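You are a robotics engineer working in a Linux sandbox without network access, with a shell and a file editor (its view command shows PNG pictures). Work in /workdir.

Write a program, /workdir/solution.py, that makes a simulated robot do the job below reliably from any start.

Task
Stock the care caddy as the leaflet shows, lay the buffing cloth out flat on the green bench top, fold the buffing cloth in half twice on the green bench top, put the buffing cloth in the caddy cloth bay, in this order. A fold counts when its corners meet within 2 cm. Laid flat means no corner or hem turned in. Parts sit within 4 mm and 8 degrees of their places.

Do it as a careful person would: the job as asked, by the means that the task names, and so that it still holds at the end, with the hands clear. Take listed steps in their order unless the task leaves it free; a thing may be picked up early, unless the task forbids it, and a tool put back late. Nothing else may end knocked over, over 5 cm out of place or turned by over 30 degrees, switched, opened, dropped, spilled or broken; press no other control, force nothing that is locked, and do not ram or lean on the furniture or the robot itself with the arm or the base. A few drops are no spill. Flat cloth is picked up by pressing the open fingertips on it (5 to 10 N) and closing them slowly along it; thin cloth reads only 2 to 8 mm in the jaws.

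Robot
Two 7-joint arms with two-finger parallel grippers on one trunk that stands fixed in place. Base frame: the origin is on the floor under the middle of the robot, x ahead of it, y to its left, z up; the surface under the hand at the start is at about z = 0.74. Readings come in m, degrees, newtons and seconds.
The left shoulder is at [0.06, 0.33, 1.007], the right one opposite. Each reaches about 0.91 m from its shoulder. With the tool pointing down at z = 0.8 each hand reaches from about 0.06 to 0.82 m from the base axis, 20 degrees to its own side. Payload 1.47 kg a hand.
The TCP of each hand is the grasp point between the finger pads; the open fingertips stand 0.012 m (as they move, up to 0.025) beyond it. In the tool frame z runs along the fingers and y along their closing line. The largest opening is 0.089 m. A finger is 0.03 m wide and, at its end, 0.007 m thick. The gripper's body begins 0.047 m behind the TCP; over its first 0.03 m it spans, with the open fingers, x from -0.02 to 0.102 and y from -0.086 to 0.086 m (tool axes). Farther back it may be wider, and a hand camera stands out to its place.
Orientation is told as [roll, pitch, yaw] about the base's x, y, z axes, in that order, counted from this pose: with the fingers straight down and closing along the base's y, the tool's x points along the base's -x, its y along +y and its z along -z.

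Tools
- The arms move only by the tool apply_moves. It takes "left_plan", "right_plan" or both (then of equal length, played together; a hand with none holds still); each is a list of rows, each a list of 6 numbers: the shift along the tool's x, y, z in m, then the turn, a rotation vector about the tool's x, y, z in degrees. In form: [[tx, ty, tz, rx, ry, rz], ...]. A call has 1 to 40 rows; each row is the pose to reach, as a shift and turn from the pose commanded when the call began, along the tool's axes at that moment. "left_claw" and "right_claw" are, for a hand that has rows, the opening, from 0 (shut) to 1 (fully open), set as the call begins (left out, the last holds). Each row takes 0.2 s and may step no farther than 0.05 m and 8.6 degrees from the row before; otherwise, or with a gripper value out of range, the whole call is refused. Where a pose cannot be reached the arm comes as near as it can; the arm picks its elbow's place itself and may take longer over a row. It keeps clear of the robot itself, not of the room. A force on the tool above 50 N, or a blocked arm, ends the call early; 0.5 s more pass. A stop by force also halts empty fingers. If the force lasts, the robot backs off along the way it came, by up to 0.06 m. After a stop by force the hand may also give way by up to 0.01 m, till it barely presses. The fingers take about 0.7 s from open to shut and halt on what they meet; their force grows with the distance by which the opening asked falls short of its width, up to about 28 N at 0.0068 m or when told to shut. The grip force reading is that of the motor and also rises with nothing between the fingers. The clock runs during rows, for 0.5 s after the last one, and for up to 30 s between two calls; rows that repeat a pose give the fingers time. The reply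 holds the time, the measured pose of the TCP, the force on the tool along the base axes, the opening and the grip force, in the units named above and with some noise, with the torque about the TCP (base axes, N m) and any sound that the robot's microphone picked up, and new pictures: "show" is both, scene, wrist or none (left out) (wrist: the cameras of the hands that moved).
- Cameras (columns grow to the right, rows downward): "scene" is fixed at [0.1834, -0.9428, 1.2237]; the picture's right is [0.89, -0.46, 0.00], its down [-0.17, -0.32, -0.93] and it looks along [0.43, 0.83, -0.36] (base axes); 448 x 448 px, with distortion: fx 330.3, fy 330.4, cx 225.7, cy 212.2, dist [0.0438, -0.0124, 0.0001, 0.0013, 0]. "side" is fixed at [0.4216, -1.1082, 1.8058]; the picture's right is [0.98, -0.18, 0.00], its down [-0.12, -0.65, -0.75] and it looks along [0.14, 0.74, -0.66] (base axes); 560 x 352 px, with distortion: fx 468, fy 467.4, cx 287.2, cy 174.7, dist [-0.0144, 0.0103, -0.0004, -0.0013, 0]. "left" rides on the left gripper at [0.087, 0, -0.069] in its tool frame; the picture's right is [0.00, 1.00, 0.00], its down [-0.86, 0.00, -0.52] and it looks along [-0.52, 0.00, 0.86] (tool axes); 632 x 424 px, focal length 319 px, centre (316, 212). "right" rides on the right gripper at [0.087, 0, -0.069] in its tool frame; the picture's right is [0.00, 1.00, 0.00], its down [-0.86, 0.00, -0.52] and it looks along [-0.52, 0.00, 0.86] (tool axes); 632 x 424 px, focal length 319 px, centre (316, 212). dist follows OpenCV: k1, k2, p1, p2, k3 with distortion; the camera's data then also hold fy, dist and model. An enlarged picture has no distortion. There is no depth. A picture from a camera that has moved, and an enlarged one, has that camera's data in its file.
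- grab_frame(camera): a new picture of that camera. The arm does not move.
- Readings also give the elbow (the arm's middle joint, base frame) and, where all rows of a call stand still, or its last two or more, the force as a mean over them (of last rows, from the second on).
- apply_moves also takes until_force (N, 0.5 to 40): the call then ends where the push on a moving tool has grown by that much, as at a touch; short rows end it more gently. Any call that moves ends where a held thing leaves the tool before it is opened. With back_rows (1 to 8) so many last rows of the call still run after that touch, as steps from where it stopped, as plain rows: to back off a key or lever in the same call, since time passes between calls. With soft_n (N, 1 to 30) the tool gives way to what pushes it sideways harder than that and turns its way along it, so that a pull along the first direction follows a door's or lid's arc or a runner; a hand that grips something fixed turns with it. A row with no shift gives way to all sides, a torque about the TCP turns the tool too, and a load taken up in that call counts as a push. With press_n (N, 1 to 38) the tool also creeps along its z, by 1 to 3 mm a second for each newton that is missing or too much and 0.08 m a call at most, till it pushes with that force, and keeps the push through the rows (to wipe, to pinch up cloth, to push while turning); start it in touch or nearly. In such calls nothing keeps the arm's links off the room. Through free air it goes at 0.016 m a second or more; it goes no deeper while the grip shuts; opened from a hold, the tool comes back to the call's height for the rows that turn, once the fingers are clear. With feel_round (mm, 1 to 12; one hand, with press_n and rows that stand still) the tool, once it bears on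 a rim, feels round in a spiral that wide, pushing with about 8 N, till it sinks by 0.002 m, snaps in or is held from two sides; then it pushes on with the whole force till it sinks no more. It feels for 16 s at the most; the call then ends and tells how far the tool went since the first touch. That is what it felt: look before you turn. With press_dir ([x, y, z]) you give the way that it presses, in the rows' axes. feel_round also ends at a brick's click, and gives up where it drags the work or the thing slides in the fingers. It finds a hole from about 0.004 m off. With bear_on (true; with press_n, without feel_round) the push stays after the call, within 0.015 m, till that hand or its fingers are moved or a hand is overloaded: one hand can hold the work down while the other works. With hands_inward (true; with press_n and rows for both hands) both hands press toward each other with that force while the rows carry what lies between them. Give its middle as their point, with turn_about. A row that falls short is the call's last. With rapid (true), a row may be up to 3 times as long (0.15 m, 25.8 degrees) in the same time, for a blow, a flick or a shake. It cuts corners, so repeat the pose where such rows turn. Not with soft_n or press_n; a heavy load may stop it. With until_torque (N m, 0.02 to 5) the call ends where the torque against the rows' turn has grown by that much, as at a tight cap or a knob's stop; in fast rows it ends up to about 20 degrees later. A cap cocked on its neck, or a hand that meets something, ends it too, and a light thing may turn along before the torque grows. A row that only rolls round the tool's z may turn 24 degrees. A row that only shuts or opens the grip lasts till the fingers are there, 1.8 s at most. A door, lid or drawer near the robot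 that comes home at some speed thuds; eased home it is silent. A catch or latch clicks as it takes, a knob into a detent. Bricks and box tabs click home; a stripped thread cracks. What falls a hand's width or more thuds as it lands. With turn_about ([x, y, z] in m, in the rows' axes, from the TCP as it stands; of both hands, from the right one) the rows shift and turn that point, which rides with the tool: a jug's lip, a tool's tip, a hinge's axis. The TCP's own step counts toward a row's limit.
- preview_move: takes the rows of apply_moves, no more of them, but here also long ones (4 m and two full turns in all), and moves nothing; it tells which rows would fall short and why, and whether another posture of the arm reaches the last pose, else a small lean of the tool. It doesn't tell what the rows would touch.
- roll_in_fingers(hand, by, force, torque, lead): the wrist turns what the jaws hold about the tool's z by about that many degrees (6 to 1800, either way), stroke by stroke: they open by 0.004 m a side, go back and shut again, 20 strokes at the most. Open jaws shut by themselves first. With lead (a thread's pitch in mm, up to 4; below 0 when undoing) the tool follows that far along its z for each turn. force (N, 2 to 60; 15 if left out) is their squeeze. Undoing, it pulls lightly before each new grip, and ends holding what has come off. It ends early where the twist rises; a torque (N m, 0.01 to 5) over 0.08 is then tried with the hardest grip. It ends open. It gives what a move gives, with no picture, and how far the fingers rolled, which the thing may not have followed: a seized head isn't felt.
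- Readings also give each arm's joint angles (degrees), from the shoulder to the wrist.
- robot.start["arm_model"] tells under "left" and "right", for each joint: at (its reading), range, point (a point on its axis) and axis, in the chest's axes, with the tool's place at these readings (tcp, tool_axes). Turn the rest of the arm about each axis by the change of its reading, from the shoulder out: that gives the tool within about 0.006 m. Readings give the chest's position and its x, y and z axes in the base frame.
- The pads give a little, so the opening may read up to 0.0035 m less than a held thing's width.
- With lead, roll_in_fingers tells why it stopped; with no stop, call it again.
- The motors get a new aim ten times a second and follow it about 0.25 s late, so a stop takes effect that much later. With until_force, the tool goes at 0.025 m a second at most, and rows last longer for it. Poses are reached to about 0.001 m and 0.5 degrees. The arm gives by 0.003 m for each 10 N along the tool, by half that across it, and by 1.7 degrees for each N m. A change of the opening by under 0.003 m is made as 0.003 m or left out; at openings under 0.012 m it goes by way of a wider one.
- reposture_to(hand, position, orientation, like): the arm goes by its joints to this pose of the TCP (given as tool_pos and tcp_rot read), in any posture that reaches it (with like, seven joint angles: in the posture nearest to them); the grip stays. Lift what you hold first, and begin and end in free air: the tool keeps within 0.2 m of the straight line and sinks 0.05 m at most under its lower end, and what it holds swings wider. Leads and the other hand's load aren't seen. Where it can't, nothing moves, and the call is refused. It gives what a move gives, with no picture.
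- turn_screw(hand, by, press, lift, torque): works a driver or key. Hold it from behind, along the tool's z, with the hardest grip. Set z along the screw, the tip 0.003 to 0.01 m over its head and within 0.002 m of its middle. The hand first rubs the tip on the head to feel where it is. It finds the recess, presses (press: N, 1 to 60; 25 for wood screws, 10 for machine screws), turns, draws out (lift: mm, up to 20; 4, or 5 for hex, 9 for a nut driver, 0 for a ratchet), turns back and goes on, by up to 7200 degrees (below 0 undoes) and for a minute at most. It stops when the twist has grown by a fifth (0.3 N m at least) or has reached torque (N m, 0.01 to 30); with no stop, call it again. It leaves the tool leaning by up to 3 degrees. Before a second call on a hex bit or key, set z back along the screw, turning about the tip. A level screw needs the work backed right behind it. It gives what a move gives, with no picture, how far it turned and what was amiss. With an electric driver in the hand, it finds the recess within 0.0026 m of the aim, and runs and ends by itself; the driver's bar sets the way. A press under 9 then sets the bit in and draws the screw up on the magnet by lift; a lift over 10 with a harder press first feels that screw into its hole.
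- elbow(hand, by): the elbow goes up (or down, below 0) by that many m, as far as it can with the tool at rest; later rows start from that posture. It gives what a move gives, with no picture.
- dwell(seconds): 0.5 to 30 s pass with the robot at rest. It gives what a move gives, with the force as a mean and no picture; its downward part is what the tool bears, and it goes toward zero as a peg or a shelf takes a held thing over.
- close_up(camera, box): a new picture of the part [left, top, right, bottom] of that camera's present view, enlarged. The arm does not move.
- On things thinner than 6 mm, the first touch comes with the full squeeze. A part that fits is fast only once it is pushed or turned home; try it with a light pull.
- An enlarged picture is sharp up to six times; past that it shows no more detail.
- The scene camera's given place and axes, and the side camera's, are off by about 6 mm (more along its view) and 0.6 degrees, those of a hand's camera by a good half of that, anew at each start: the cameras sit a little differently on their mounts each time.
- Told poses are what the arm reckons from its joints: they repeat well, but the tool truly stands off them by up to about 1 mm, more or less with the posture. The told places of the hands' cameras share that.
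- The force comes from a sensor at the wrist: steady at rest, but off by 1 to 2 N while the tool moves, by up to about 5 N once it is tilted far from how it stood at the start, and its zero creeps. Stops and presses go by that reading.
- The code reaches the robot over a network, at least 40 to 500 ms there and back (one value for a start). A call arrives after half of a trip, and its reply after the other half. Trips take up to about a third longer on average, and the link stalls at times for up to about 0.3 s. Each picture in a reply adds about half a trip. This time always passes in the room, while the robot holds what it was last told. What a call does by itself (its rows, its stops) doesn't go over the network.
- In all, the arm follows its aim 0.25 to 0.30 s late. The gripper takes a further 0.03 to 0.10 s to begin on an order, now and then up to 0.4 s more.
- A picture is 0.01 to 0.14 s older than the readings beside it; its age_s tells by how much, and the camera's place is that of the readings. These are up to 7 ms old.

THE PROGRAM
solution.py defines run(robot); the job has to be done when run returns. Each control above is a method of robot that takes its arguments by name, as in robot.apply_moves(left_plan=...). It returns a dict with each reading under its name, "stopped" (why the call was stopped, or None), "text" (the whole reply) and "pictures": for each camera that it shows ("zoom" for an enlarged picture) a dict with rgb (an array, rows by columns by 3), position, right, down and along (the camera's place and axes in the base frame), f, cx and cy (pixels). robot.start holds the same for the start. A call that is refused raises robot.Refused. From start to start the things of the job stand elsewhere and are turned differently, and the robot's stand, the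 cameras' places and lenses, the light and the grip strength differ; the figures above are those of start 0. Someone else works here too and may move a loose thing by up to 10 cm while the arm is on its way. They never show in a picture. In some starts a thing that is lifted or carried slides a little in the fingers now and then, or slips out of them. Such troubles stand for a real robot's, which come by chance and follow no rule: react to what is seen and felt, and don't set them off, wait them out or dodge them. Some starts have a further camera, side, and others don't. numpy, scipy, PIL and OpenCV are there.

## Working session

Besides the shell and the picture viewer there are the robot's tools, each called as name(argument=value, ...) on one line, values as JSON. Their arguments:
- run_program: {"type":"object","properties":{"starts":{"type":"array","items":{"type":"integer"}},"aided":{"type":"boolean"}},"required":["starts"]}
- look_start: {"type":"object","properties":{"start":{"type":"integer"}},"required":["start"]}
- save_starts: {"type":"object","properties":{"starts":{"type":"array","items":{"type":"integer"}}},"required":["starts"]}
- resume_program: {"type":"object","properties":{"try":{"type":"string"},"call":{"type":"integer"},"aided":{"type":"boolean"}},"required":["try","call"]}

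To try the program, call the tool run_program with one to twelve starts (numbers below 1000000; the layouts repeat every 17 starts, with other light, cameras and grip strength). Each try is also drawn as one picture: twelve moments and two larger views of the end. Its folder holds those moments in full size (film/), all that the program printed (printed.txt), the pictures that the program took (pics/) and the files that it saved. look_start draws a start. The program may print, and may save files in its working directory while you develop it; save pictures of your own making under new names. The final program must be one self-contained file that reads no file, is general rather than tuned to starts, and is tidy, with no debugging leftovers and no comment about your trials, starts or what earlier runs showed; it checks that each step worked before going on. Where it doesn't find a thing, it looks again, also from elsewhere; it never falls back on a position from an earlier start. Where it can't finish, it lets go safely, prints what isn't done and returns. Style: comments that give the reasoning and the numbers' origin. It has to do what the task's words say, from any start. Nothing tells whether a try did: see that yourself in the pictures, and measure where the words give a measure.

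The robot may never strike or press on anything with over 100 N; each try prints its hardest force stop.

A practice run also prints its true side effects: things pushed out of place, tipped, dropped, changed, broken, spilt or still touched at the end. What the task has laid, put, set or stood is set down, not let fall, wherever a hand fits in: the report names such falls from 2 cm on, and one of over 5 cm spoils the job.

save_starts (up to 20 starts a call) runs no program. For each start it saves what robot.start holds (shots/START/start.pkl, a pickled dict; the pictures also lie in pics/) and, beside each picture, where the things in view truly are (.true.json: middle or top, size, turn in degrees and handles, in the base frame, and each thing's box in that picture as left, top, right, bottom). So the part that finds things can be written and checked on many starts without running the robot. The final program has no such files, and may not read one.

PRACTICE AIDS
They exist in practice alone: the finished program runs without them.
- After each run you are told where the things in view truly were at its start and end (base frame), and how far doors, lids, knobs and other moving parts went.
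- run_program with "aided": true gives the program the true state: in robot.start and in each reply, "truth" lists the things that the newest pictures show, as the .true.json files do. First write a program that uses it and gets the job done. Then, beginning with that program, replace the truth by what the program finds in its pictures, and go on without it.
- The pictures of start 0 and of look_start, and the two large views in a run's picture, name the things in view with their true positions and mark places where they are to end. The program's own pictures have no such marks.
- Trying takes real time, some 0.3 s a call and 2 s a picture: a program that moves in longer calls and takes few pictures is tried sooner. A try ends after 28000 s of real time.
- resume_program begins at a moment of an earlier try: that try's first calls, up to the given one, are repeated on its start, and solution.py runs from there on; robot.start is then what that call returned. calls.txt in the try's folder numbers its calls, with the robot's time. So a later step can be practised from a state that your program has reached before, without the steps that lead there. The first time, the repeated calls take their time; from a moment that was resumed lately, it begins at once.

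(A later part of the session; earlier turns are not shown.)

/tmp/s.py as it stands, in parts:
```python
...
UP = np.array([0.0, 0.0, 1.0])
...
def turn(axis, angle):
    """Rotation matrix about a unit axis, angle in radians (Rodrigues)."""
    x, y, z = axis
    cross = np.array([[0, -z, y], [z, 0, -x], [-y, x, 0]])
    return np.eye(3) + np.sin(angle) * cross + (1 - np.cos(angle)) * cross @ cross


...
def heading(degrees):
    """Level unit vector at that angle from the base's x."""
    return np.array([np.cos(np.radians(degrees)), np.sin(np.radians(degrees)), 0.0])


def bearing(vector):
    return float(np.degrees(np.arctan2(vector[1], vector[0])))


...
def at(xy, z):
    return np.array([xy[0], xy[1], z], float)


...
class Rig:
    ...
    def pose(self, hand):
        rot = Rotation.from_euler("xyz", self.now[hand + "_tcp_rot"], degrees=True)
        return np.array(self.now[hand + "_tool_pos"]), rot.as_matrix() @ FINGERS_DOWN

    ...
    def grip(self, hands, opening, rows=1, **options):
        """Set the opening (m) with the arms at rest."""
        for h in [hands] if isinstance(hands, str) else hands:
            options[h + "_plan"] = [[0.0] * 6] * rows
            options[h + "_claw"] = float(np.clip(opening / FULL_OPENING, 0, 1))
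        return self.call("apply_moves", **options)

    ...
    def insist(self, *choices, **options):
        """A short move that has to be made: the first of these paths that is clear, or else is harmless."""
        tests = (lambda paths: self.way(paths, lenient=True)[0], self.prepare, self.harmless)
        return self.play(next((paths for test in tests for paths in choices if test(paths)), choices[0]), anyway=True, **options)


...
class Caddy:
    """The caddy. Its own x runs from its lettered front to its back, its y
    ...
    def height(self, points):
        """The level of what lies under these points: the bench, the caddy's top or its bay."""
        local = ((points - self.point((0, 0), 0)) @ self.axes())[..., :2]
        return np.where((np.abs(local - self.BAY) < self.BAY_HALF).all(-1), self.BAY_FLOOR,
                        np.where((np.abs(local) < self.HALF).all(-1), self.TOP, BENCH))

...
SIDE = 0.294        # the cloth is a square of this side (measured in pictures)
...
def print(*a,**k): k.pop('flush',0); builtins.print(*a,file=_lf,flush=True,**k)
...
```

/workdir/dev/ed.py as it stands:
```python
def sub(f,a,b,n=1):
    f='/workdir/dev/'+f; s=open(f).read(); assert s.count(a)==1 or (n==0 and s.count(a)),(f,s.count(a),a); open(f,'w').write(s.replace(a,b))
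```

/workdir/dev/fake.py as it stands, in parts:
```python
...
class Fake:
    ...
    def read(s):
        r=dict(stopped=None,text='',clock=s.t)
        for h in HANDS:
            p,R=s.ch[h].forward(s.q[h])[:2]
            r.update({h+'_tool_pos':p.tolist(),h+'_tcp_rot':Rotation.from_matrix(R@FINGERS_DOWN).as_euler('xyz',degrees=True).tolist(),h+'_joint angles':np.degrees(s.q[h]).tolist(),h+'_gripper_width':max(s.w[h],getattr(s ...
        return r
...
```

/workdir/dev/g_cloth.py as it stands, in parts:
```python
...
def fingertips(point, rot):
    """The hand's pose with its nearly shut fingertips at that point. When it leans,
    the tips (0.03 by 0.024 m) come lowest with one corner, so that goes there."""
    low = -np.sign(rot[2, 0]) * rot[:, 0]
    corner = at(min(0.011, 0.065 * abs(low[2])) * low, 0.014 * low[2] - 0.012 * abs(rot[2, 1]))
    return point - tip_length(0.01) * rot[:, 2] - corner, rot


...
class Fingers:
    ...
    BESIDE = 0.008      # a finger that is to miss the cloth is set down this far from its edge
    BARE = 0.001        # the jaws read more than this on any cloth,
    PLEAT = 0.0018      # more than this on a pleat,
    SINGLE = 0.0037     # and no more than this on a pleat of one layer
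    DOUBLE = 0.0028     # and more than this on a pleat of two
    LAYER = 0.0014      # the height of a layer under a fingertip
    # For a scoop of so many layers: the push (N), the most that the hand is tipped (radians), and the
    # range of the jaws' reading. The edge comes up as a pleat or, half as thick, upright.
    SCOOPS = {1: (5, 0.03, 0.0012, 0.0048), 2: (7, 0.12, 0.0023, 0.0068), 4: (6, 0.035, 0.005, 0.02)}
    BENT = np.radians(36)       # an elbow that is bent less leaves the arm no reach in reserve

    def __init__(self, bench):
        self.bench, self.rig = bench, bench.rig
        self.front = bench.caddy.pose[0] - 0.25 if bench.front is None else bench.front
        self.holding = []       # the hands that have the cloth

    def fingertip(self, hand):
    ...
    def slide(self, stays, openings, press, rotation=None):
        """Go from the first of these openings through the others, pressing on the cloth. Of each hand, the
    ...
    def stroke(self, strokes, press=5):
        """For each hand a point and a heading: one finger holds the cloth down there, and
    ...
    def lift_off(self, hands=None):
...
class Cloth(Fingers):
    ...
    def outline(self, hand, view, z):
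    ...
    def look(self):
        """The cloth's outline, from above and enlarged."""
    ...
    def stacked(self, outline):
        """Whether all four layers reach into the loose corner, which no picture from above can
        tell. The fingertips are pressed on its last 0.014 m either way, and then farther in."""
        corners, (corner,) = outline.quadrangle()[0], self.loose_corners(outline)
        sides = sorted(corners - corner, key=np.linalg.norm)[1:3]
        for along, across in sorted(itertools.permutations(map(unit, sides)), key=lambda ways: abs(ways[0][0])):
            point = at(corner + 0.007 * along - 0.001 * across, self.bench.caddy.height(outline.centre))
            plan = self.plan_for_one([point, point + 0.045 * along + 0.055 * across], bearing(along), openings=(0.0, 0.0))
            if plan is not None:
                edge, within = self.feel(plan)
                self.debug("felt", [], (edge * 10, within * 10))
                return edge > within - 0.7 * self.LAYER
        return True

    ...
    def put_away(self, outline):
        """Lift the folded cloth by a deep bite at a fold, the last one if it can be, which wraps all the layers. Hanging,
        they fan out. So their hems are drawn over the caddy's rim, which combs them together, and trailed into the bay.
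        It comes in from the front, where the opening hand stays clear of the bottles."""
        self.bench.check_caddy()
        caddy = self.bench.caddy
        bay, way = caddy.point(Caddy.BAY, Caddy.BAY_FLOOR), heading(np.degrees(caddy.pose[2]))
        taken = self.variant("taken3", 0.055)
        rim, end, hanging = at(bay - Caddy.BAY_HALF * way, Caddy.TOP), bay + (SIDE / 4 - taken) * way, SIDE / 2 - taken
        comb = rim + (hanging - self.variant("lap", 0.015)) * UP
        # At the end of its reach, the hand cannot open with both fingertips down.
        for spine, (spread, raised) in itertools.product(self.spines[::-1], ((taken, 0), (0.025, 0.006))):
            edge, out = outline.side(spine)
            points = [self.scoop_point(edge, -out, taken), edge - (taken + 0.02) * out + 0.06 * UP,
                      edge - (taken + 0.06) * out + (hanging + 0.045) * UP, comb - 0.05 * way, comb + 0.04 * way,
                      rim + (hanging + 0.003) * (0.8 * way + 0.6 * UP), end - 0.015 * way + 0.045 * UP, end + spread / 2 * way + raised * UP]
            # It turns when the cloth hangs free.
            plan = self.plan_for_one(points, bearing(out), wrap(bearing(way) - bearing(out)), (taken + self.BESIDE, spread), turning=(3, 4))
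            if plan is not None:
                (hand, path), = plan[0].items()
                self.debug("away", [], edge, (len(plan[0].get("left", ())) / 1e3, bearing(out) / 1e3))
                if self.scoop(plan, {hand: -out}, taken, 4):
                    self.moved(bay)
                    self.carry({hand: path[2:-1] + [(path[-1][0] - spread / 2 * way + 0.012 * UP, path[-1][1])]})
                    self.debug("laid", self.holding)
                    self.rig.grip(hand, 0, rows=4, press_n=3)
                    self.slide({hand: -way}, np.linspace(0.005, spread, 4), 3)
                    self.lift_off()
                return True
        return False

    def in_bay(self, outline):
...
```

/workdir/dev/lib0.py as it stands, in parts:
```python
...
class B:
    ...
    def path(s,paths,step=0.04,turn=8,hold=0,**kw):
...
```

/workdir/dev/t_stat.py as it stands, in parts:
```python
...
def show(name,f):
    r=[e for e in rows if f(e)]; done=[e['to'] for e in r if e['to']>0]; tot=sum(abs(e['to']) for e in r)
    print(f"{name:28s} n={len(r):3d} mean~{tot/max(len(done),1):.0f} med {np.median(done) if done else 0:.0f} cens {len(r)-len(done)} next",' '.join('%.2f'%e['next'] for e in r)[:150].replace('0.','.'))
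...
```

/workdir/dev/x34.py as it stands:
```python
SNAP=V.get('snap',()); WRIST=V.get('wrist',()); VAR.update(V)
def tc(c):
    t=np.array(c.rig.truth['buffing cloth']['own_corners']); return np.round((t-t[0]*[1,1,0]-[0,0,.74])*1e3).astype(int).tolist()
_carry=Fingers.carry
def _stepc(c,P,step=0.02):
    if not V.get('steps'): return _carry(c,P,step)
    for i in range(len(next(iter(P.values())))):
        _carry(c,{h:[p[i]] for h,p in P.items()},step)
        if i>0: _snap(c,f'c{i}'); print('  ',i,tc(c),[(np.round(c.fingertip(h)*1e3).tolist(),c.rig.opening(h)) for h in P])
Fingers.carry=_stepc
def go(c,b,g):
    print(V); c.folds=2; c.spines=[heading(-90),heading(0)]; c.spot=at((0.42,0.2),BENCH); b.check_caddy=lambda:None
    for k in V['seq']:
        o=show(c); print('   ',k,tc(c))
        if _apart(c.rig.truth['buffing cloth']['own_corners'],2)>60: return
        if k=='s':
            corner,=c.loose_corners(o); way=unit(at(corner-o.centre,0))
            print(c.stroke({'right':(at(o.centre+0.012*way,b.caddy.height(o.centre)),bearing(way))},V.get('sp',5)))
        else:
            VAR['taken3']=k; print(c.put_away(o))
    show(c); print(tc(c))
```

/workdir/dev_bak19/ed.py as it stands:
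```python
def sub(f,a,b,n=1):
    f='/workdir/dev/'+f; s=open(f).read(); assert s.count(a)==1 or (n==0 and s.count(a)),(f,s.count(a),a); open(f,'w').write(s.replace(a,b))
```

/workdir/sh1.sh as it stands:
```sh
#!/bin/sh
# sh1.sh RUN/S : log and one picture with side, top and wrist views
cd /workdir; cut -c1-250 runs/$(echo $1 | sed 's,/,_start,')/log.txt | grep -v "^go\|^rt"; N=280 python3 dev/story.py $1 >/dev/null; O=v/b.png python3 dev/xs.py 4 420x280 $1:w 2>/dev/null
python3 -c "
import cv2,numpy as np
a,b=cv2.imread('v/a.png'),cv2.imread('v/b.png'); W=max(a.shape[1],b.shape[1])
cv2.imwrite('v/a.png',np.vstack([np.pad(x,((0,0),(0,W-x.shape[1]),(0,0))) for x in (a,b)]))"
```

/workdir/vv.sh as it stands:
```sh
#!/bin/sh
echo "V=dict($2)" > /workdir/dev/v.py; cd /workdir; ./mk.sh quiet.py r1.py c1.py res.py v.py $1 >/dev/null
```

resume_program(try="122_start75", call=312, aided=true)

```text
start 75: the program ran to its end; ended at 623 s after 84 calls; force stops 0; side effects: none; picture: runs/125_start75/film.png
truly, at the start (base frame, m): guitar polish bottle middle [0.365, -0.163, 0.796], turned -120.0 degrees; lemon oil bottle middle [0.333, -0.273, 0.789], turned 77.0 degrees; fret paste tin middle [0.32, 0.146, 0.753], turned -50.0 degrees; string cleaner stick middle [0.285, -0.28, 0.78], turned -107.0 degrees; fret eraser middle [0.343, -0.029, 0.754], turned 161.0 degrees; dusting brush middle [0.342, 0.026, 0.79], turned -79.0 degrees; buffing cloth middle [0.458, 0.246, 0.763], its own corners [[0.409, 0.25, 0.741], [0.428, 0.142, 0.741], [0.392, 0.236, 0.796], [0.547, 0.356, 0.741]], 23% lying open; green bench top top [0.678, 0.135, 0.74], turned 90.0 degrees; caddy cloth bay top [0.532, -0.036, 0.746], turned 90.0 degrees; care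 caddy middle [0.532, -0.102, 0.757], turned -90.0 degrees; care kit leaflet middle [0.841, -0.05, 0.873], turned -89.0 degrees
truly, at the end (base frame, m): guitar polish bottle middle [0.598, -0.23, 0.804], turned -121.0 degrees; lemon oil bottle middle [0.598, -0.162, 0.797], turned 136.0 degrees; fret paste tin middle [0.531, -0.231, 0.775], turned 43.0 degrees; string cleaner stick middle [0.536, -0.161, 0.788], turned 173.0 degrees; fret eraser middle [0.467, -0.229, 0.774], turned 90.0 degrees; dusting brush middle [0.473, -0.16, 0.798], turned -80.0 degrees; buffing cloth middle [0.527, -0.032, 0.758], its own corners [[0.459, 0.034, 0.748], [0.457, 0.005, 0.747], [0.492, 0.027, 0.748], [0.5, 0.025, 0.747]], 19% lying open; green bench top top [0.678, 0.135, 0.74], turned 90.0 degrees; caddy cloth bay top [0.532, -0.036, 0.746], turned 90.0 degrees; care caddy middle [0.532, -0.102, 0.757], turned -90.0 degrees
```

```bash
cd /workdir; ./sh1.sh 125/75
```

```text
{'seq': [0.076, 's', 0.076, 's'], 'steps': 1}
#4 t=531 LOOK folds=2 open=0.25 whole=True bay=0 neat=1 sides [150, 147, 144, 150] stray 3 mid [413, 205] truth [[348, 283, 748], [344, 281, 745], [347, 281, 743], [346, 276, 741]] 0.26 0.755 apart 10
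    0.076 [[0, 0, 8], [-4, -2, 5], [-1, -2, 3], [-2, -7, 1]]
#4 t=531 away [487, 200, 740] [0, -6]
#19 t=553 scoop r[414, 209, 743] yaw264 ln2 sw-3 F[2.2, -0.5, 6.4] w8.7
   1 [[0, 0, 48], [12, -6, 40], [14, -9, 39], [28, -12, 33]] [([352.0, 214.0, 856.0], 0.0087)]
   2 [[0, 0, 21], [12, -4, 13], [15, -7, 13], [29, -9, 7]] [([389.0, -36.0, 831.0], 0.0087)]
   3 [[0, 0, 40], [0, -4, 37], [2, -4, 36], [-1, -7, 34]] [([479.0, -35.0, 830.0], 0.0087)]
   4 [[0, 0, 15], [9, -3, 10], [12, -3, 10], [10, -6, 7]] [([497.0, -36.0, 818.0], 0.0087)]
   5 [[0, 0, 14], [2, -3, 12], [6, -3, 10], [4, -6, 7]] [([514.0, -35.0, 791.0], 0.0087)]
   6 [[0, 0, 15], [2, -3, 12], [6, -3, 10], [4, -6, 7]] [([530.0, -37.0, 759.0], 0.0087)]
#33 t=565 laid r[530, -37, 759] yaw270 ln0 sw2 F[1.1, -0.6, 1.8] w8.7
True
#42 t=577 LOOK folds=2 open=0.22 whole=True bay=1 neat=1 sides [149, 134, 146, 127] stray 11 mid [525, -39] truth [[460, 36, 755], [462, 34, 753], [466, 34, 750], [464, 30, 747]] 0.23 0.775 apart 11
    s [[0, 0, 15], [2, -2, 13], [6, -2, 10], [4, -6, 7]]
False
#45 t=578 LOOK folds=2 open=0.22 whole=True bay=1 neat=1 sides [149, 134, 145, 128] stray 11 mid [525, -40] truth [[460, 36, 755], [462, 34, 753], [466, 34, 750], [464, 30, 747]] 0.23 0.775 apart 11
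    0.076 [[0, 0, 15], [2, -2, 13], [6, -2, 10], [4, -6, 7]]
#45 t=578 away [591, -40, 740] [0, 2]
#59 t=598 scoop r[516, -43, 749] yaw272 ln2 sw2 F[0.4, -1.9, 6.4] w8.4
   1 [[0, 0, 59], [21, -8, 47], [24, -10, 45], [37, -6, 40]] [([455.0, -44.0, 856.0], 0.008)]
   2 [[0, 0, 32], [19, -10, 20], [24, -12, 18], [39, -10, 11]] [([388.0, -36.0, 830.0], 0.008)]
   3 [[0, 0, 33], [20, -9, 21], [24, -13, 19], [36, -13, 10]] [([479.0, -36.0, 830.0], 0.008)]
   4 [[0, 0, 20], [18, -10, 8], [21, -13, 8], [27, -11, 7]] [([497.0, -36.0, 818.0], 0.008)]
   5 [[0, 0, 10], [19, -12, 7], [33, -15, 8], [36, -12, 7]] [([515.0, -36.0, 792.0], 0.008)]
   6 [[0, 0, 17], [19, -13, 7], [39, -10, 10], [42, -8, 7]] [([529.0, -35.0, 758.0], 0.008)]
#72 t=609 laid r[529, -35, 758] yaw270 ln0 sw2 F[-0.2, -0.3, 1.4] w8.0
True
#81 t=620 LOOK folds=2 open=0.18 whole=True bay=1 neat=1 sides [137, 107, 158, 114] stray 13 mid [521, -34] truth [[459, 34, 748], [457, 5, 747], [492, 27, 748], [500, 25, 747]] 0.19 0.783 apart 47
    s [[0, 0, 8], [-2, -29, 7], [33, -7, 8], [41, -9, 7]]
False
#84 t=622 LOOK folds=2 open=0.18 whole=True bay=1 neat=1 sides [137, 108, 158, 114] stray 13 mid [521, -34] truth [[459, 34, 748], [457, 5, 747], [492, 27, 748], [500, 25, 747]] 0.19 0.783 apart 47
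[[0, 0, 8], [-2, -29, 7], [33, -7, 8], [41, -9, 7]]
```

View /workdir/v/a.png

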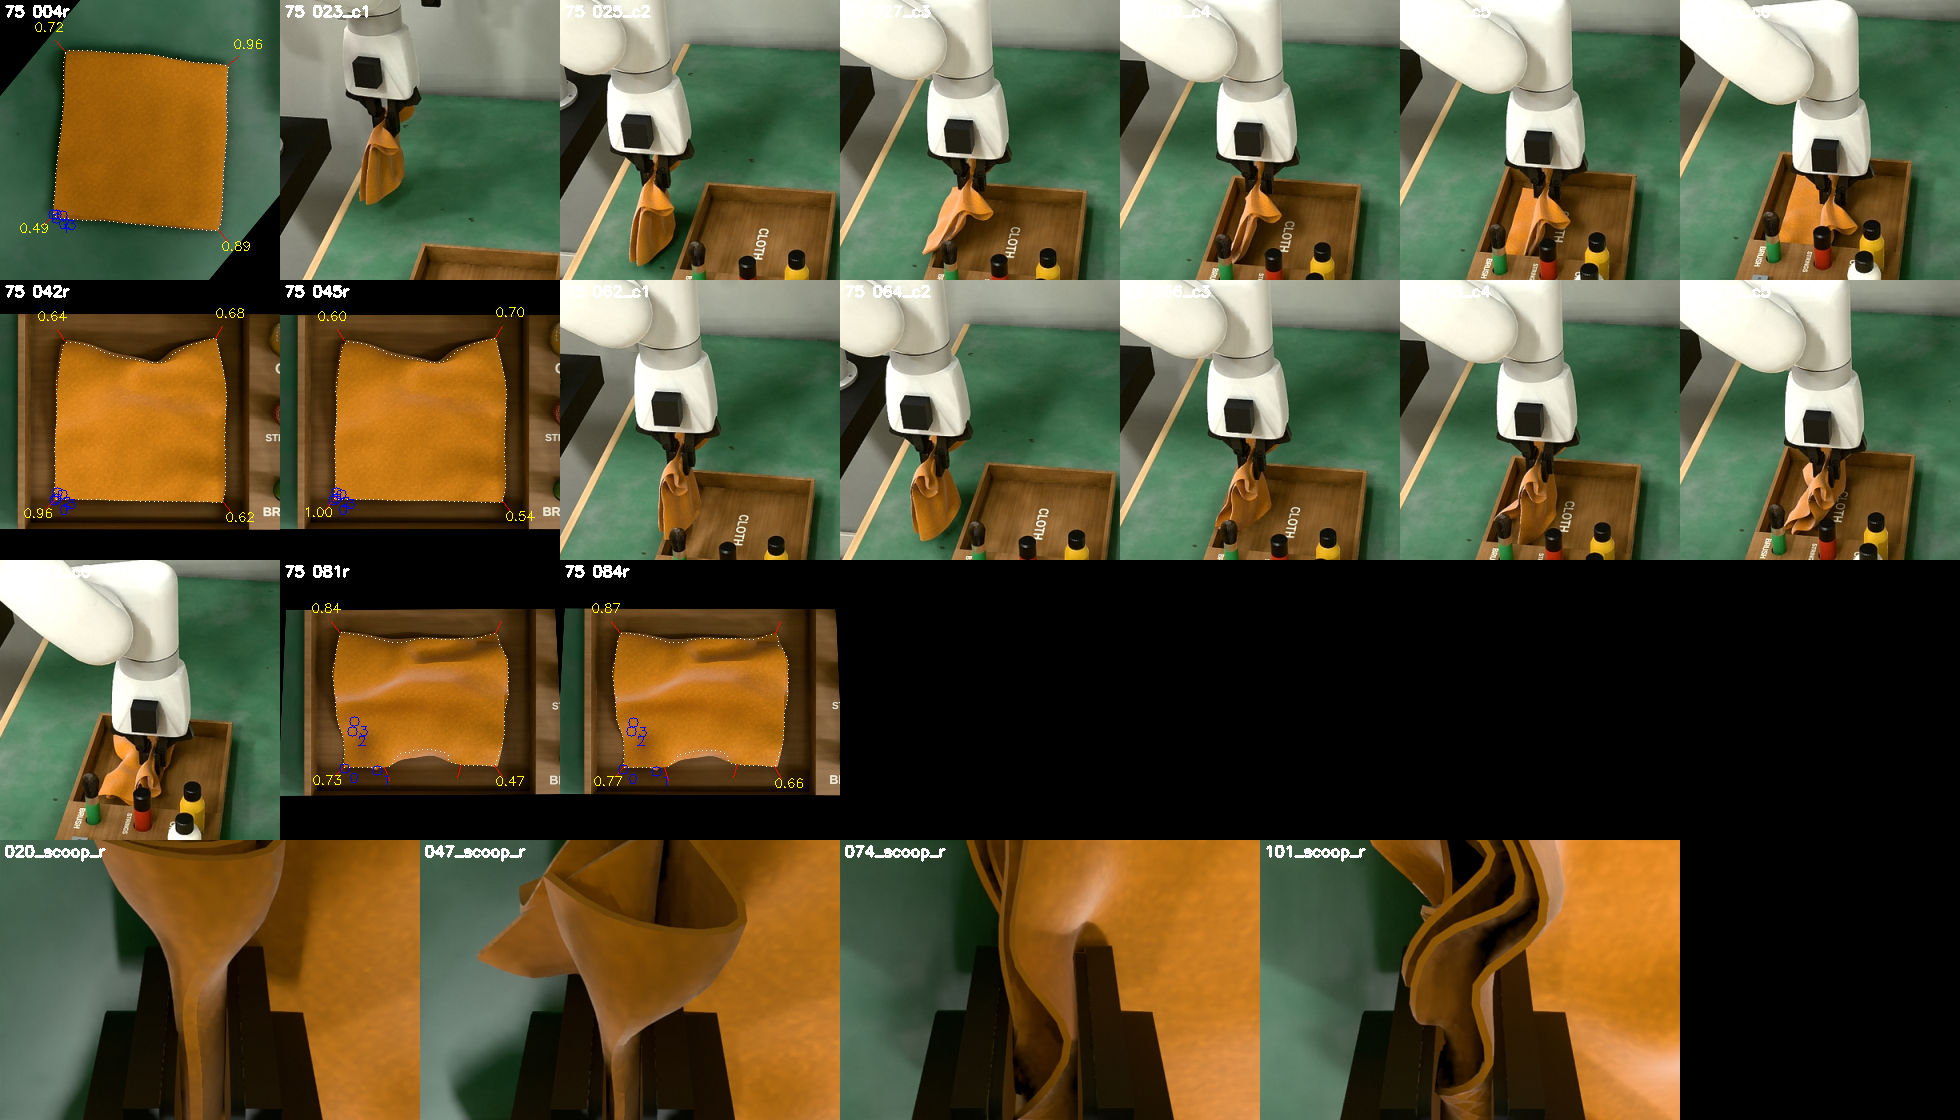

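```bash
cd /workdir/dev; python3 - <<'E'
exec(open('/workdir/dev/ed.py').read())
sub('g_cloth.py','''        comb = rim + (hanging - self.variant("lap", 0.015)) * UP
''','''        comb = [rim - 0.06 * way + (hanging - 0.018) * UP, rim + 0.04 * UP, rim + 0.04 * way + 0.012 * UP, end + 0.006 * way + 0.03 * UP]
''')
sub('g_cloth.py','''                      edge - (taken + 0.06) * out + (hanging + 0.045) * UP, comb - 0.05 * way, comb + 0.04 * way,
                      rim + (hanging + 0.003) * (0.8 * way + 0.6 * UP), end - 0.015 * way + 0.045 * UP, end + spread / 2 * way + raised * UP]''',
'''                      edge - (taken + 0.06) * out + (hanging + 0.045) * UP, *comb, end + spread / 2 * way + raised * UP]''')
sub('g_cloth.py','''self.variant("taken3", 0.055)''','''self.variant("taken3", 0.076)''')
sub('g_cloth.py','''                    self.slide({hand: -way}, np.linspace(0.005, spread, 4), 3)
                    self.lift_off()
''','''                    self.slide({hand: -way}, np.linspace(0.005, spread, 4), 3)
                    self.lift_off()
                    if self.variant("iron", 1):
                        print("    iron", self.stroke({hand: (bay - 0.012 * way, bearing(way))}))
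''')
E
cd ..; ./vv.sh "x34.py" "seq=[.076,.076,.076],steps=1"
```

```text
(no output)
```

resume_program(try="122_start75", call=312, aided=true)

```text
start 75: the program ran to its end; ended at 594 s after 59 calls; force stops 0; side effects: none; picture: runs/126_start75/film.png
truly, at the start (base frame, m): guitar polish bottle middle [0.365, -0.163, 0.796], turned -120.0 degrees; lemon oil bottle middle [0.333, -0.273, 0.789], turned 77.0 degrees; fret paste tin middle [0.32, 0.146, 0.753], turned -50.0 degrees; string cleaner stick middle [0.285, -0.28, 0.78], turned -107.0 degrees; fret eraser middle [0.343, -0.029, 0.754], turned 161.0 degrees; dusting brush middle [0.342, 0.026, 0.79], turned -79.0 degrees; buffing cloth middle [0.458, 0.246, 0.763], its own corners [[0.409, 0.25, 0.741], [0.428, 0.142, 0.741], [0.392, 0.236, 0.796], [0.547, 0.356, 0.741]], 23% lying open; green bench top top [0.678, 0.135, 0.74], turned 90.0 degrees; caddy cloth bay top [0.532, -0.036, 0.746], turned 90.0 degrees; care caddy middle [0.532, -0.102, 0.757], turned -90.0 degrees; care kit leaflet middle [0.841, -0.05, 0.873], turned -89.0 degrees
truly, at the end (base frame, m): guitar polish bottle middle [0.598, -0.23, 0.804], turned -121.0 degrees; lemon oil bottle middle [0.598, -0.162, 0.797], turned 136.0 degrees; fret paste tin middle [0.531, -0.231, 0.775], turned 43.0 degrees; string cleaner stick middle [0.536, -0.161, 0.788], turned 173.0 degrees; fret eraser middle [0.467, -0.229, 0.774], turned 90.0 degrees; dusting brush middle [0.473, -0.16, 0.798], turned -80.0 degrees; buffing cloth middle [0.534, -0.035, 0.751], its own corners [[0.507, 0.048, 0.755], [0.469, 0.034, 0.751], [0.455, 0.033, 0.751], [0.453, 0.032, 0.747]], 27% lying open; green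 bench top top [0.678, 0.135, 0.74], turned 90.0 degrees; caddy cloth bay top [0.532, -0.036, 0.746], turned 90.0 degrees; care caddy middle [0.532, -0.102, 0.757], turned -90.0 degrees
```

```bash
cd /workdir; ./sh1.sh 126/75
```

```text
{'seq': [0.076, 0.076, 0.076], 'steps': 1}
#4 t=531 LOOK folds=2 open=0.25 whole=True bay=0 neat=1 sides [149, 147, 144, 150] stray 3 mid [413, 205] truth [[348, 283, 748], [344, 281, 745], [347, 281, 743], [346, 276, 741]] 0.26 0.755 apart 10
    0.076 [[0, 0, 8], [-4, -2, 5], [-1, -2, 3], [-2, -7, 1]]
#4 t=531 away [487, 200, 740] [0, -6]
#19 t=551 scoop r[414, 211, 743] yaw264 ln2 sw-2 F[1.6, -0.5, 6.1] w8.0
   1 [[0, 0, 45], [11, -1, 24], [15, -6, 24], [30, -7, 21]] [([353.0, 215.0, 856.0], 0.0076)]
   2 [[0, 0, 13], [7, 4, 1], [37, 3, 1], [54, -2, 1]] [([377.0, -36.0, 826.0], 0.0076)]
   3 [[0, 0, 14], [-11, -3, 1], [-5, -2, 4], [24, -11, 1]] [([439.0, -36.0, 814.0], 0.0076)]
   4 [[0, 0, 27], [0, -4, 3], [3, -2, 5], [22, -8, 1]] [([477.0, -36.0, 786.0], 0.0076)]
   5 [[0, 0, 17], [-16, -5, 11], [-10, 0, 11], [-11, -3, 7]] [([536.0, -35.0, 776.0], 0.0076)]
   6 [[0, 0, 18], [-15, -6, 11], [-9, -1, 11], [-10, -4, 7]] [([530.0, -36.0, 760.0], 0.0076)]
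#33 t=564 laid r[530, -36, 760] yaw270 ln0 sw2 F[2.0, -0.6, 2.1] w7.6
#38 t=570 wipe [520, -36, 0]
    iron True
True
#53 t=589 LOOK folds=2 open=0.27 whole=True bay=1 neat=0 sides [150, 149, 143, 166] stray 13 mid [532, -36] truth [[507, 48, 755], [469, 34, 751], [455, 33, 751], [453, 32, 747]] 0.27 0.767 apart 57
    0.076 [[0, 0, 15], [-38, -14, 11], [-52, -15, 11], [-54, -16, 7]]
False
#56 t=591 LOOK folds=2 open=0.27 whole=True bay=1 neat=0 sides [150, 149, 143, 166] stray 13 mid [532, -36] truth [[507, 48, 755], [469, 34, 751], [455, 33, 751], [453, 32, 747]] 0.27 0.767 apart 57
    0.076 [[0, 0, 15], [-38, -14, 11], [-52, -15, 11], [-54, -16, 7]]
False
#59 t=594 LOOK folds=2 open=0.27 whole=True bay=1 neat=0 sides [150, 149, 143, 166] stray 12 mid [532, -36] truth [[507, 48, 755], [469, 34, 751], [455, 33, 751], [453, 32, 747]] 0.27 0.767 apart 57
[[0, 0, 15], [-38, -14, 11], [-52, -15, 11], [-54, -16, 7]]
```

View /workdir/v/a.png

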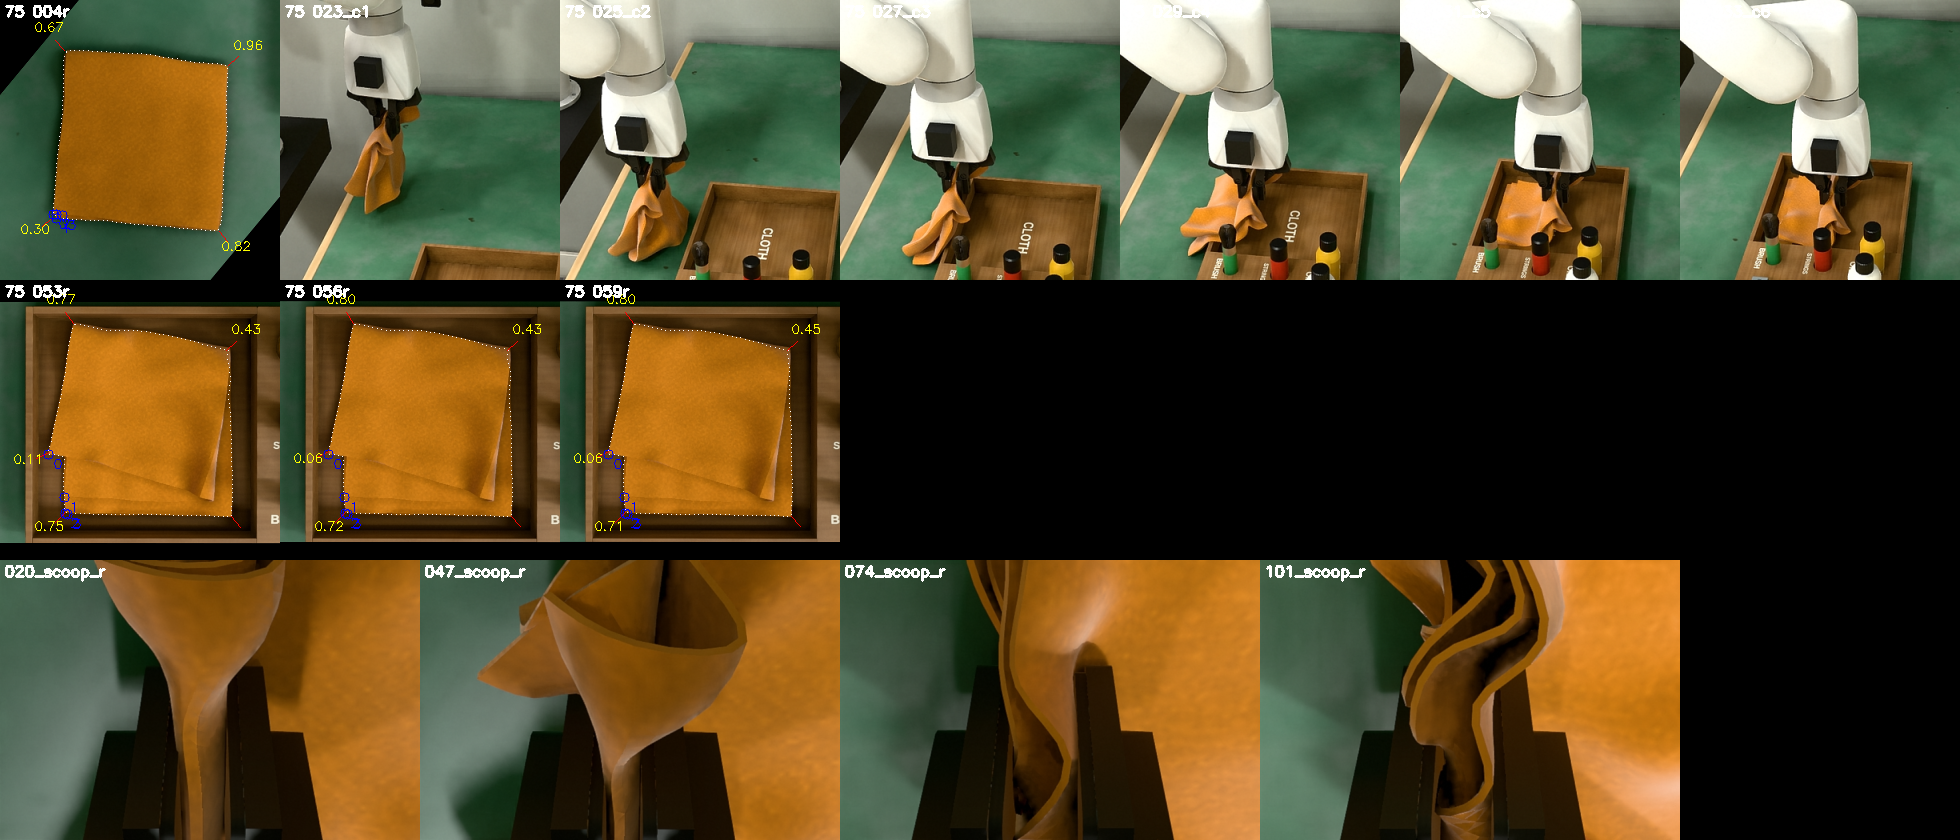

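```bash
cd /workdir/dev; python3 - <<'E'
exec(open('/workdir/dev/ed.py').read())
sub('g_cloth.py','''                    if self.variant("iron", 1):
                        print("    iron", self.stroke({hand: (bay - 0.012 * way, bearing(way))}))
''','')
sub('g_cloth.py','''comb = [rim - 0.06 * way + (hanging - 0.018) * UP, rim + 0.04 * UP,''','''comb = [rim - 0.06 * way + (hanging + 0.008) * UP, rim + 0.04 * UP,''')
sub('g_cloth.py','''(hanging + 0.045) * UP, *comb''','''(hanging + 0.06) * UP, *comb''')
sub('g_cloth.py','''        bay, way = caddy.point(Caddy.BAY, Caddy.BAY_FLOOR), heading(np.degrees(caddy.pose[2]))
''','''        # It goes a little to the far right, which leaves the loose corner room, and room to feel it.
        bay, way = caddy.point(Caddy.BAY, Caddy.BAY_FLOOR), heading(np.degrees(caddy.pose[2]))
        aim = bay + 0.007 * way + 0.006 * np.cross(way, UP)
''')
sub('g_cloth.py','''at(bay - Caddy.BAY_HALF * way, Caddy.TOP), bay + (SIDE / 4 - taken) * way''','''at(aim - (Caddy.BAY_HALF + 0.007) * way, Caddy.TOP), aim + (SIDE / 4 - taken) * way''')
sub('g_cloth.py','''((taken, 0), (0.025, 0.006))''','''((taken - 0.01, 0), (0.025, 0.006))''')
sub('g_cloth.py','''4: (6, 0.035, 0.005, 0.02)}''','''4: (10, 0.035, 0.005, 0.02)}''')
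sub('g_cloth.py','''        for along, across in sorted(itertools.permutations(map(unit, sides)), key=lambda ways: abs(ways[0][0])):
            point = at(corner + 0.007 * along - 0.001 * across, self.bench.caddy.height(outline.centre))''','''        ways = sorted(itertools.permutations(map(unit, sides)), key=lambda ways: abs(ways[0][0]))
        for inset, (along, across) in itertools.product((-0.001, 0.003, 0.007, 0.012), ways):       # a wall may be near
            point = at(corner + max(inset, 0.007) * along + inset * across, self.bench.caddy.height(outline.centre))''')
sub('g_cloth.py','''return edge > within - 0.7 * self.LAYER''','''return edge > within - 0.00045      # under that push a layer is about 1 mm thick''')
E
cat >> x34.py <<'E'
_go=go
def go(c,b,g):
    _go(c,b,g); o=c.look(); print('stacked',c.stacked(o)); show(c)
E
cd ..; rm -f v/*.pkl; ./vv.sh "x34.py" "seq=[.076],steps=0"
```

```text
(no output)
```

resume_program(try="122_start75", call=312, aided=true)

```text
start 75: the program ran to its end; ended at 594 s after 45 calls; force stops 0; side effects: none; picture: runs/127_start75/film.png
truly, at the start (base frame, m): guitar polish bottle middle [0.365, -0.163, 0.796], turned -120.0 degrees; lemon oil bottle middle [0.333, -0.273, 0.789], turned 77.0 degrees; fret paste tin middle [0.32, 0.146, 0.753], turned -50.0 degrees; string cleaner stick middle [0.285, -0.28, 0.78], turned -107.0 degrees; fret eraser middle [0.343, -0.029, 0.754], turned 161.0 degrees; dusting brush middle [0.342, 0.026, 0.79], turned -79.0 degrees; buffing cloth middle [0.458, 0.246, 0.763], its own corners [[0.409, 0.25, 0.741], [0.428, 0.142, 0.741], [0.392, 0.236, 0.796], [0.547, 0.356, 0.741]], 23% lying open; green bench top top [0.678, 0.135, 0.74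], turned 90.0 degrees; caddy cloth bay top [0.532, -0.036, 0.746], turned 90.0 degrees; care caddy middle [0.532, -0.102, 0.757], turned -90.0 degrees; care kit leaflet middle [0.841, -0.05, 0.873], turned -89.0 degrees
truly, at the end (base frame, m): guitar polish bottle middle [0.597, -0.23, 0.804], turned -121.0 degrees; lemon oil bottle middle [0.598, -0.162, 0.797], turned 136.0 degrees; fret paste tin middle [0.531, -0.231, 0.775], turned 43.0 degrees; string cleaner stick middle [0.536, -0.161, 0.788], turned 173.0 degrees; fret eraser middle [0.467, -0.229, 0.774], turned 90.0 degrees; dusting brush middle [0.473, -0.16, 0.798], turned -80.0 degrees; buffing cloth middle [0.522, -0.045, 0.755], its own corners [[0.455, 0.022, 0.754], [0.455, 0.021, 0.751], [0.46, 0.022, 0.75], [0.463, 0.021, 0.747]], 21% lying open; green bench top top [0.678, 0.135, 0.74], turned 90.0 degrees; caddy cloth bay top [0.532, -0.036, 0.746], turned 90.0 degrees; care caddy middle [0.532, -0.102, 0.757], turned -90.0 degrees
```

```bash
cd /workdir; cat runs/127_start75/log.txt; sed -i 's/_go(c,b,g); o=c.look.*/_go(c,b,g)/' dev/x34.py; ./vv.sh "x34.py" "seq=[.068],steps=0"
```

```text
go 14:41:41
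{'seq': [0.076], 'steps': 0}
#4 t=531 LOOK folds=2 open=0.25 whole=True bay=0 neat=1 sides [150, 147, 144, 150] stray 3 mid [413, 205] truth [[348, 283, 748], [344, 281, 745], [347, 281, 743], [346, 276, 741]] 0.26 0.755 apart 10
    0.076 [[0, 0, 8], [-4, -2, 5], [-1, -2, 3], [-2, -7, 1]]
#4 t=531 away [487, 200, 740] [0, -6]
#19 t=554 scoop r[416, 211, 743] yaw264 ln2 sw-3 F[2.7, 0.1, 9.5] w9.1
#20 t=562 laid r[533, -44, 750] yaw270 ln1 sw2 F[0.8, -0.7, 0.8] w9.1
True
#29 t=572 LOOK folds=2 open=0.17 whole=False bay=1 neat=0 sides [104, 146, 98, 148] stray 4 mid [510, -49] truth [[454, 21, 755], [456, 21, 752], [460, 22, 750], [463, 21, 747]] 0.21 0.779 apart 12
[[0, 0, 15], [2, 0, 12], [6, 1, 10], [9, 0, 7]]
#41 t=590 felt [15, 23]
stacked False
#45 t=593 LOOK folds=2 open=0.17 whole=False bay=1 neat=0 sides [105, 146, 98, 149] stray 3 mid [511, -48] truth [[455, 22, 754], [455, 21, 751], [460, 22, 750], [463, 21, 747]] 0.21 0.779 apart 11
rt 96 62.89999999999998 14:43:17
```

resume_program(try="122_start75", call=312, aided=true)

```text
start 75: the program ran to its end; ended at 571 s after 28 calls; force stops 0; side effects: none; picture: runs/128_start75/film.png
truly, at the start (base frame, m): guitar polish bottle middle [0.365, -0.163, 0.796], turned -120.0 degrees; lemon oil bottle middle [0.333, -0.273, 0.789], turned 77.0 degrees; fret paste tin middle [0.32, 0.146, 0.753], turned -50.0 degrees; string cleaner stick middle [0.285, -0.28, 0.78], turned -107.0 degrees; fret eraser middle [0.343, -0.029, 0.754], turned 161.0 degrees; dusting brush middle [0.342, 0.026, 0.79], turned -79.0 degrees; buffing cloth middle [0.458, 0.246, 0.763], its own corners [[0.409, 0.25, 0.741], [0.428, 0.142, 0.741], [0.392, 0.236, 0.796], [0.547, 0.356, 0.741]],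 23% lying open; green bench top top [0.678, 0.135, 0.74], turned 90.0 degrees; caddy cloth bay top [0.532, -0.036, 0.746], turned 90.0 degrees; care caddy middle [0.532, -0.102, 0.757], turned -90.0 degrees; care kit leaflet middle [0.841, -0.05, 0.873], turned -89.0 degrees
truly, at the end (base frame, m): guitar polish bottle middle [0.598, -0.23, 0.804], turned -121.0 degrees; lemon oil bottle middle [0.598, -0.162, 0.797], turned 136.0 degrees; fret paste tin middle [0.531, -0.231, 0.775], turned 43.0 degrees; string cleaner stick middle [0.536, -0.161, 0.788], turned 173.0 degrees; fret eraser middle [0.467, -0.229, 0.774], turned 90.0 degrees; dusting brush middle [0.473, -0.16, 0.798], turned -80.0 degrees; buffing cloth middle [0.519, -0.048, 0.753], its own corners [[0.457, 0.026, 0.754], [0.459, 0.026, 0.752], [0.463, 0.026, 0.75], [0.463, 0.021, 0.747]], 23% lying open; green bench top top [0.678, 0.135, 0.74], turned 90.0 degrees; caddy cloth bay top [0.532, -0.036, 0.746], turned 90.0 degrees; care caddy middle [0.532, -0.102, 0.757], turned -90.0 degrees
```

```bash
cd /workdir; cat runs/128_start75/log.txt; N=300 TOP=1 python3 dev/story.py 127/75:0:999 128/75:0:999
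```

```text
go 14:43:40
{'seq': [0.068], 'steps': 0}
#4 t=531 LOOK folds=2 open=0.25 whole=True bay=0 neat=1 sides [150, 147, 144, 150] stray 3 mid [413, 205] truth [[348, 283, 748], [344, 281, 745], [347, 281, 743], [346, 276, 741]] 0.26 0.755 apart 10
    0.068 [[0, 0, 8], [-4, -2, 5], [-1, -2, 3], [-2, -7, 1]]
#4 t=531 away [487, 200, 740] [0, -6]
#18 t=552 scoop r[424, 211, 743] yaw264 ln2 sw-3 F[1.8, -1.2, 10.3] w10.6
#19 t=560 laid r[540, -44, 750] yaw270 ln1 sw2 F[1.4, -0.4, 1.1] w7.6
True
#28 t=571 LOOK folds=2 open=0.21 whole=True bay=1 neat=1 sides [149, 147, 147, 103] stray 16 mid [516, -53] truth [[457, 26, 754], [459, 26, 752], [463, 26, 750], [463, 21, 747]] 0.23 0.776 apart 10
[[0, 0, 14], [2, 0, 12], [6, 0, 10], [6, -5, 7]]
rt 75 40.60000000000002 14:44:55
6
```

View /workdir/v/a.png

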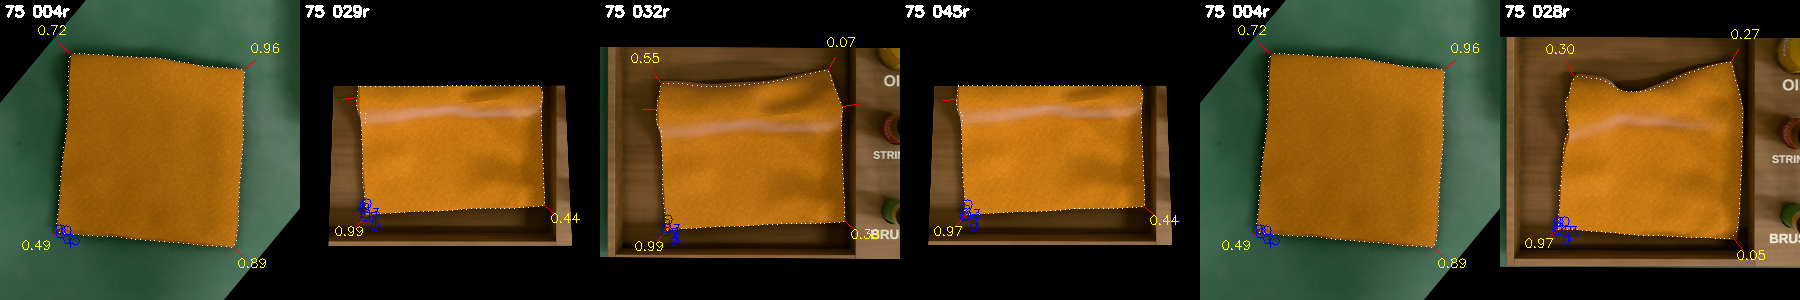

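```bash
cd /workdir/dev; python3 - <<'E'
exec(open('/workdir/dev/ed.py').read())
sub('g_cloth.py','''                    self.rig.grip(hand, 0, rows=4, press_n=3)
                    self.slide({hand: -way}, np.linspace(0.005, spread, 4), 3)
''','''                    # Leant back, the hand bears the pleat on one finger, so its far side is free to spring out.
                    leant = turn(np.cross(way, UP), np.radians(self.variant("back", 28))) @ path[-1][1]
                    self.rig.insist({hand: [fingertips(end + self.variant("hi", 0.012) * UP, leant)]}, step=0.01)
                    self.debug("leant", self.holding)
                    self.slide({hand: -way}, np.linspace(0.005, spread, 4), 2)
                    self.debug("opened", self.holding)
''')
E
cd ..; ./vv.sh "x34.py" "seq=[.068],steps=0,snap=('leant','opened')"
```

```text
(no output)
```

resume_program(try="122_start75", call=312, aided=true)

```text
start 75: the program ran to its end; ended at 570 s after 32 calls; force stops 0; side effects: none; picture: runs/129_start75/film.png
truly, at the start (base frame, m): guitar polish bottle middle [0.365, -0.163, 0.796], turned -120.0 degrees; lemon oil bottle middle [0.333, -0.273, 0.789], turned 77.0 degrees; fret paste tin middle [0.32, 0.146, 0.753], turned -50.0 degrees; string cleaner stick middle [0.285, -0.28, 0.78], turned -107.0 degrees; fret eraser middle [0.343, -0.029, 0.754], turned 161.0 degrees; dusting brush middle [0.342, 0.026, 0.79], turned -79.0 degrees; buffing cloth middle [0.458, 0.246, 0.763], its own corners [[0.409, 0.25, 0.741], [0.428, 0.142, 0.741], [0.392, 0.236, 0.796], [0.547, 0.356, 0.741]], 23% lying open; green bench top top [0.678, 0.135, 0.74], turned 90.0 degrees; caddy cloth bay top [0.532, -0.036, 0.746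], turned 90.0 degrees; care caddy middle [0.532, -0.102, 0.757], turned -90.0 degrees; care kit leaflet middle [0.841, -0.05, 0.873], turned -89.0 degrees
truly, at the end (base frame, m): guitar polish bottle middle [0.598, -0.23, 0.804], turned -121.0 degrees; lemon oil bottle middle [0.598, -0.162, 0.797], turned 136.0 degrees; fret paste tin middle [0.531, -0.231, 0.775], turned 43.0 degrees; string cleaner stick middle [0.536, -0.161, 0.788], turned 173.0 degrees; fret eraser middle [0.467, -0.229, 0.774], turned 90.0 degrees; dusting brush middle [0.473, -0.16, 0.798], turned -80.0 degrees; buffing cloth middle [0.502, -0.048, 0.755], its own corners [[0.469, 0.025, 0.772], [0.447, -0.009, 0.788], [0.439, 0.004, 0.797], [0.439, 0.018, 0.773]], 24% lying open; green bench top top [0.678, 0.135, 0.74], turned 90.0 degrees; caddy cloth bay top [0.532, -0.036, 0.746], turned 90.0 degrees; care caddy middle [0.532, -0.102, 0.757], turned -90.0 degrees
```

```bash
cd /workdir; cat runs/129_start75/log.txt; N=400 python3 dev/story.py 129/75:0:999
```

```text
go 14:46:17
{'seq': [0.068], 'steps': 0, 'snap': ('leant', 'opened')}
#4 t=531 LOOK folds=2 open=0.25 whole=True bay=0 neat=1 sides [150, 147, 144, 150] stray 3 mid [413, 205] truth [[348, 283, 748], [344, 281, 745], [347, 281, 743], [346, 276, 741]] 0.26 0.755 apart 10
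    0.068 [[0, 0, 8], [-4, -2, 5], [-1, -2, 3], [-2, -7, 1]]
#4 t=531 away [487, 200, 740] [0, -6]
#18 t=550 scoop r[424, 209, 743] yaw264 ln2 sw-3 F[2.6, -0.7, 10.5] w10.3
#19 t=557 laid r[542, -44, 752] yaw270 ln1 sw2 F[0.7, 0.0, 0.5] w9.9
#20 t=559 leant r[544, -43, 764] yaw270 ln28 sw15 F[0.4, -1.7, -0.1] w7.6
#25 t=562 opened r[571, -42, 769] yaw270 ln28 sw13 F[0.7, -0.4, -0.4] w57.8
True
#32 t=570 LOOK folds=2 open=0.24 whole=True bay=0 neat=0 sides [147, 140, 144, 145] stray 16 mid [503, -47] truth [[469, 25, 772], [447, -9, 788], [439, 4, 797], [439, 18, 773]] 0.24 0.797 apart 44
[[0, 0, 32], [-22, -34, 48], [-30, -21, 57], [-30, -7, 33]]
rt 66 39.89999999999998 14:47:22
4
```

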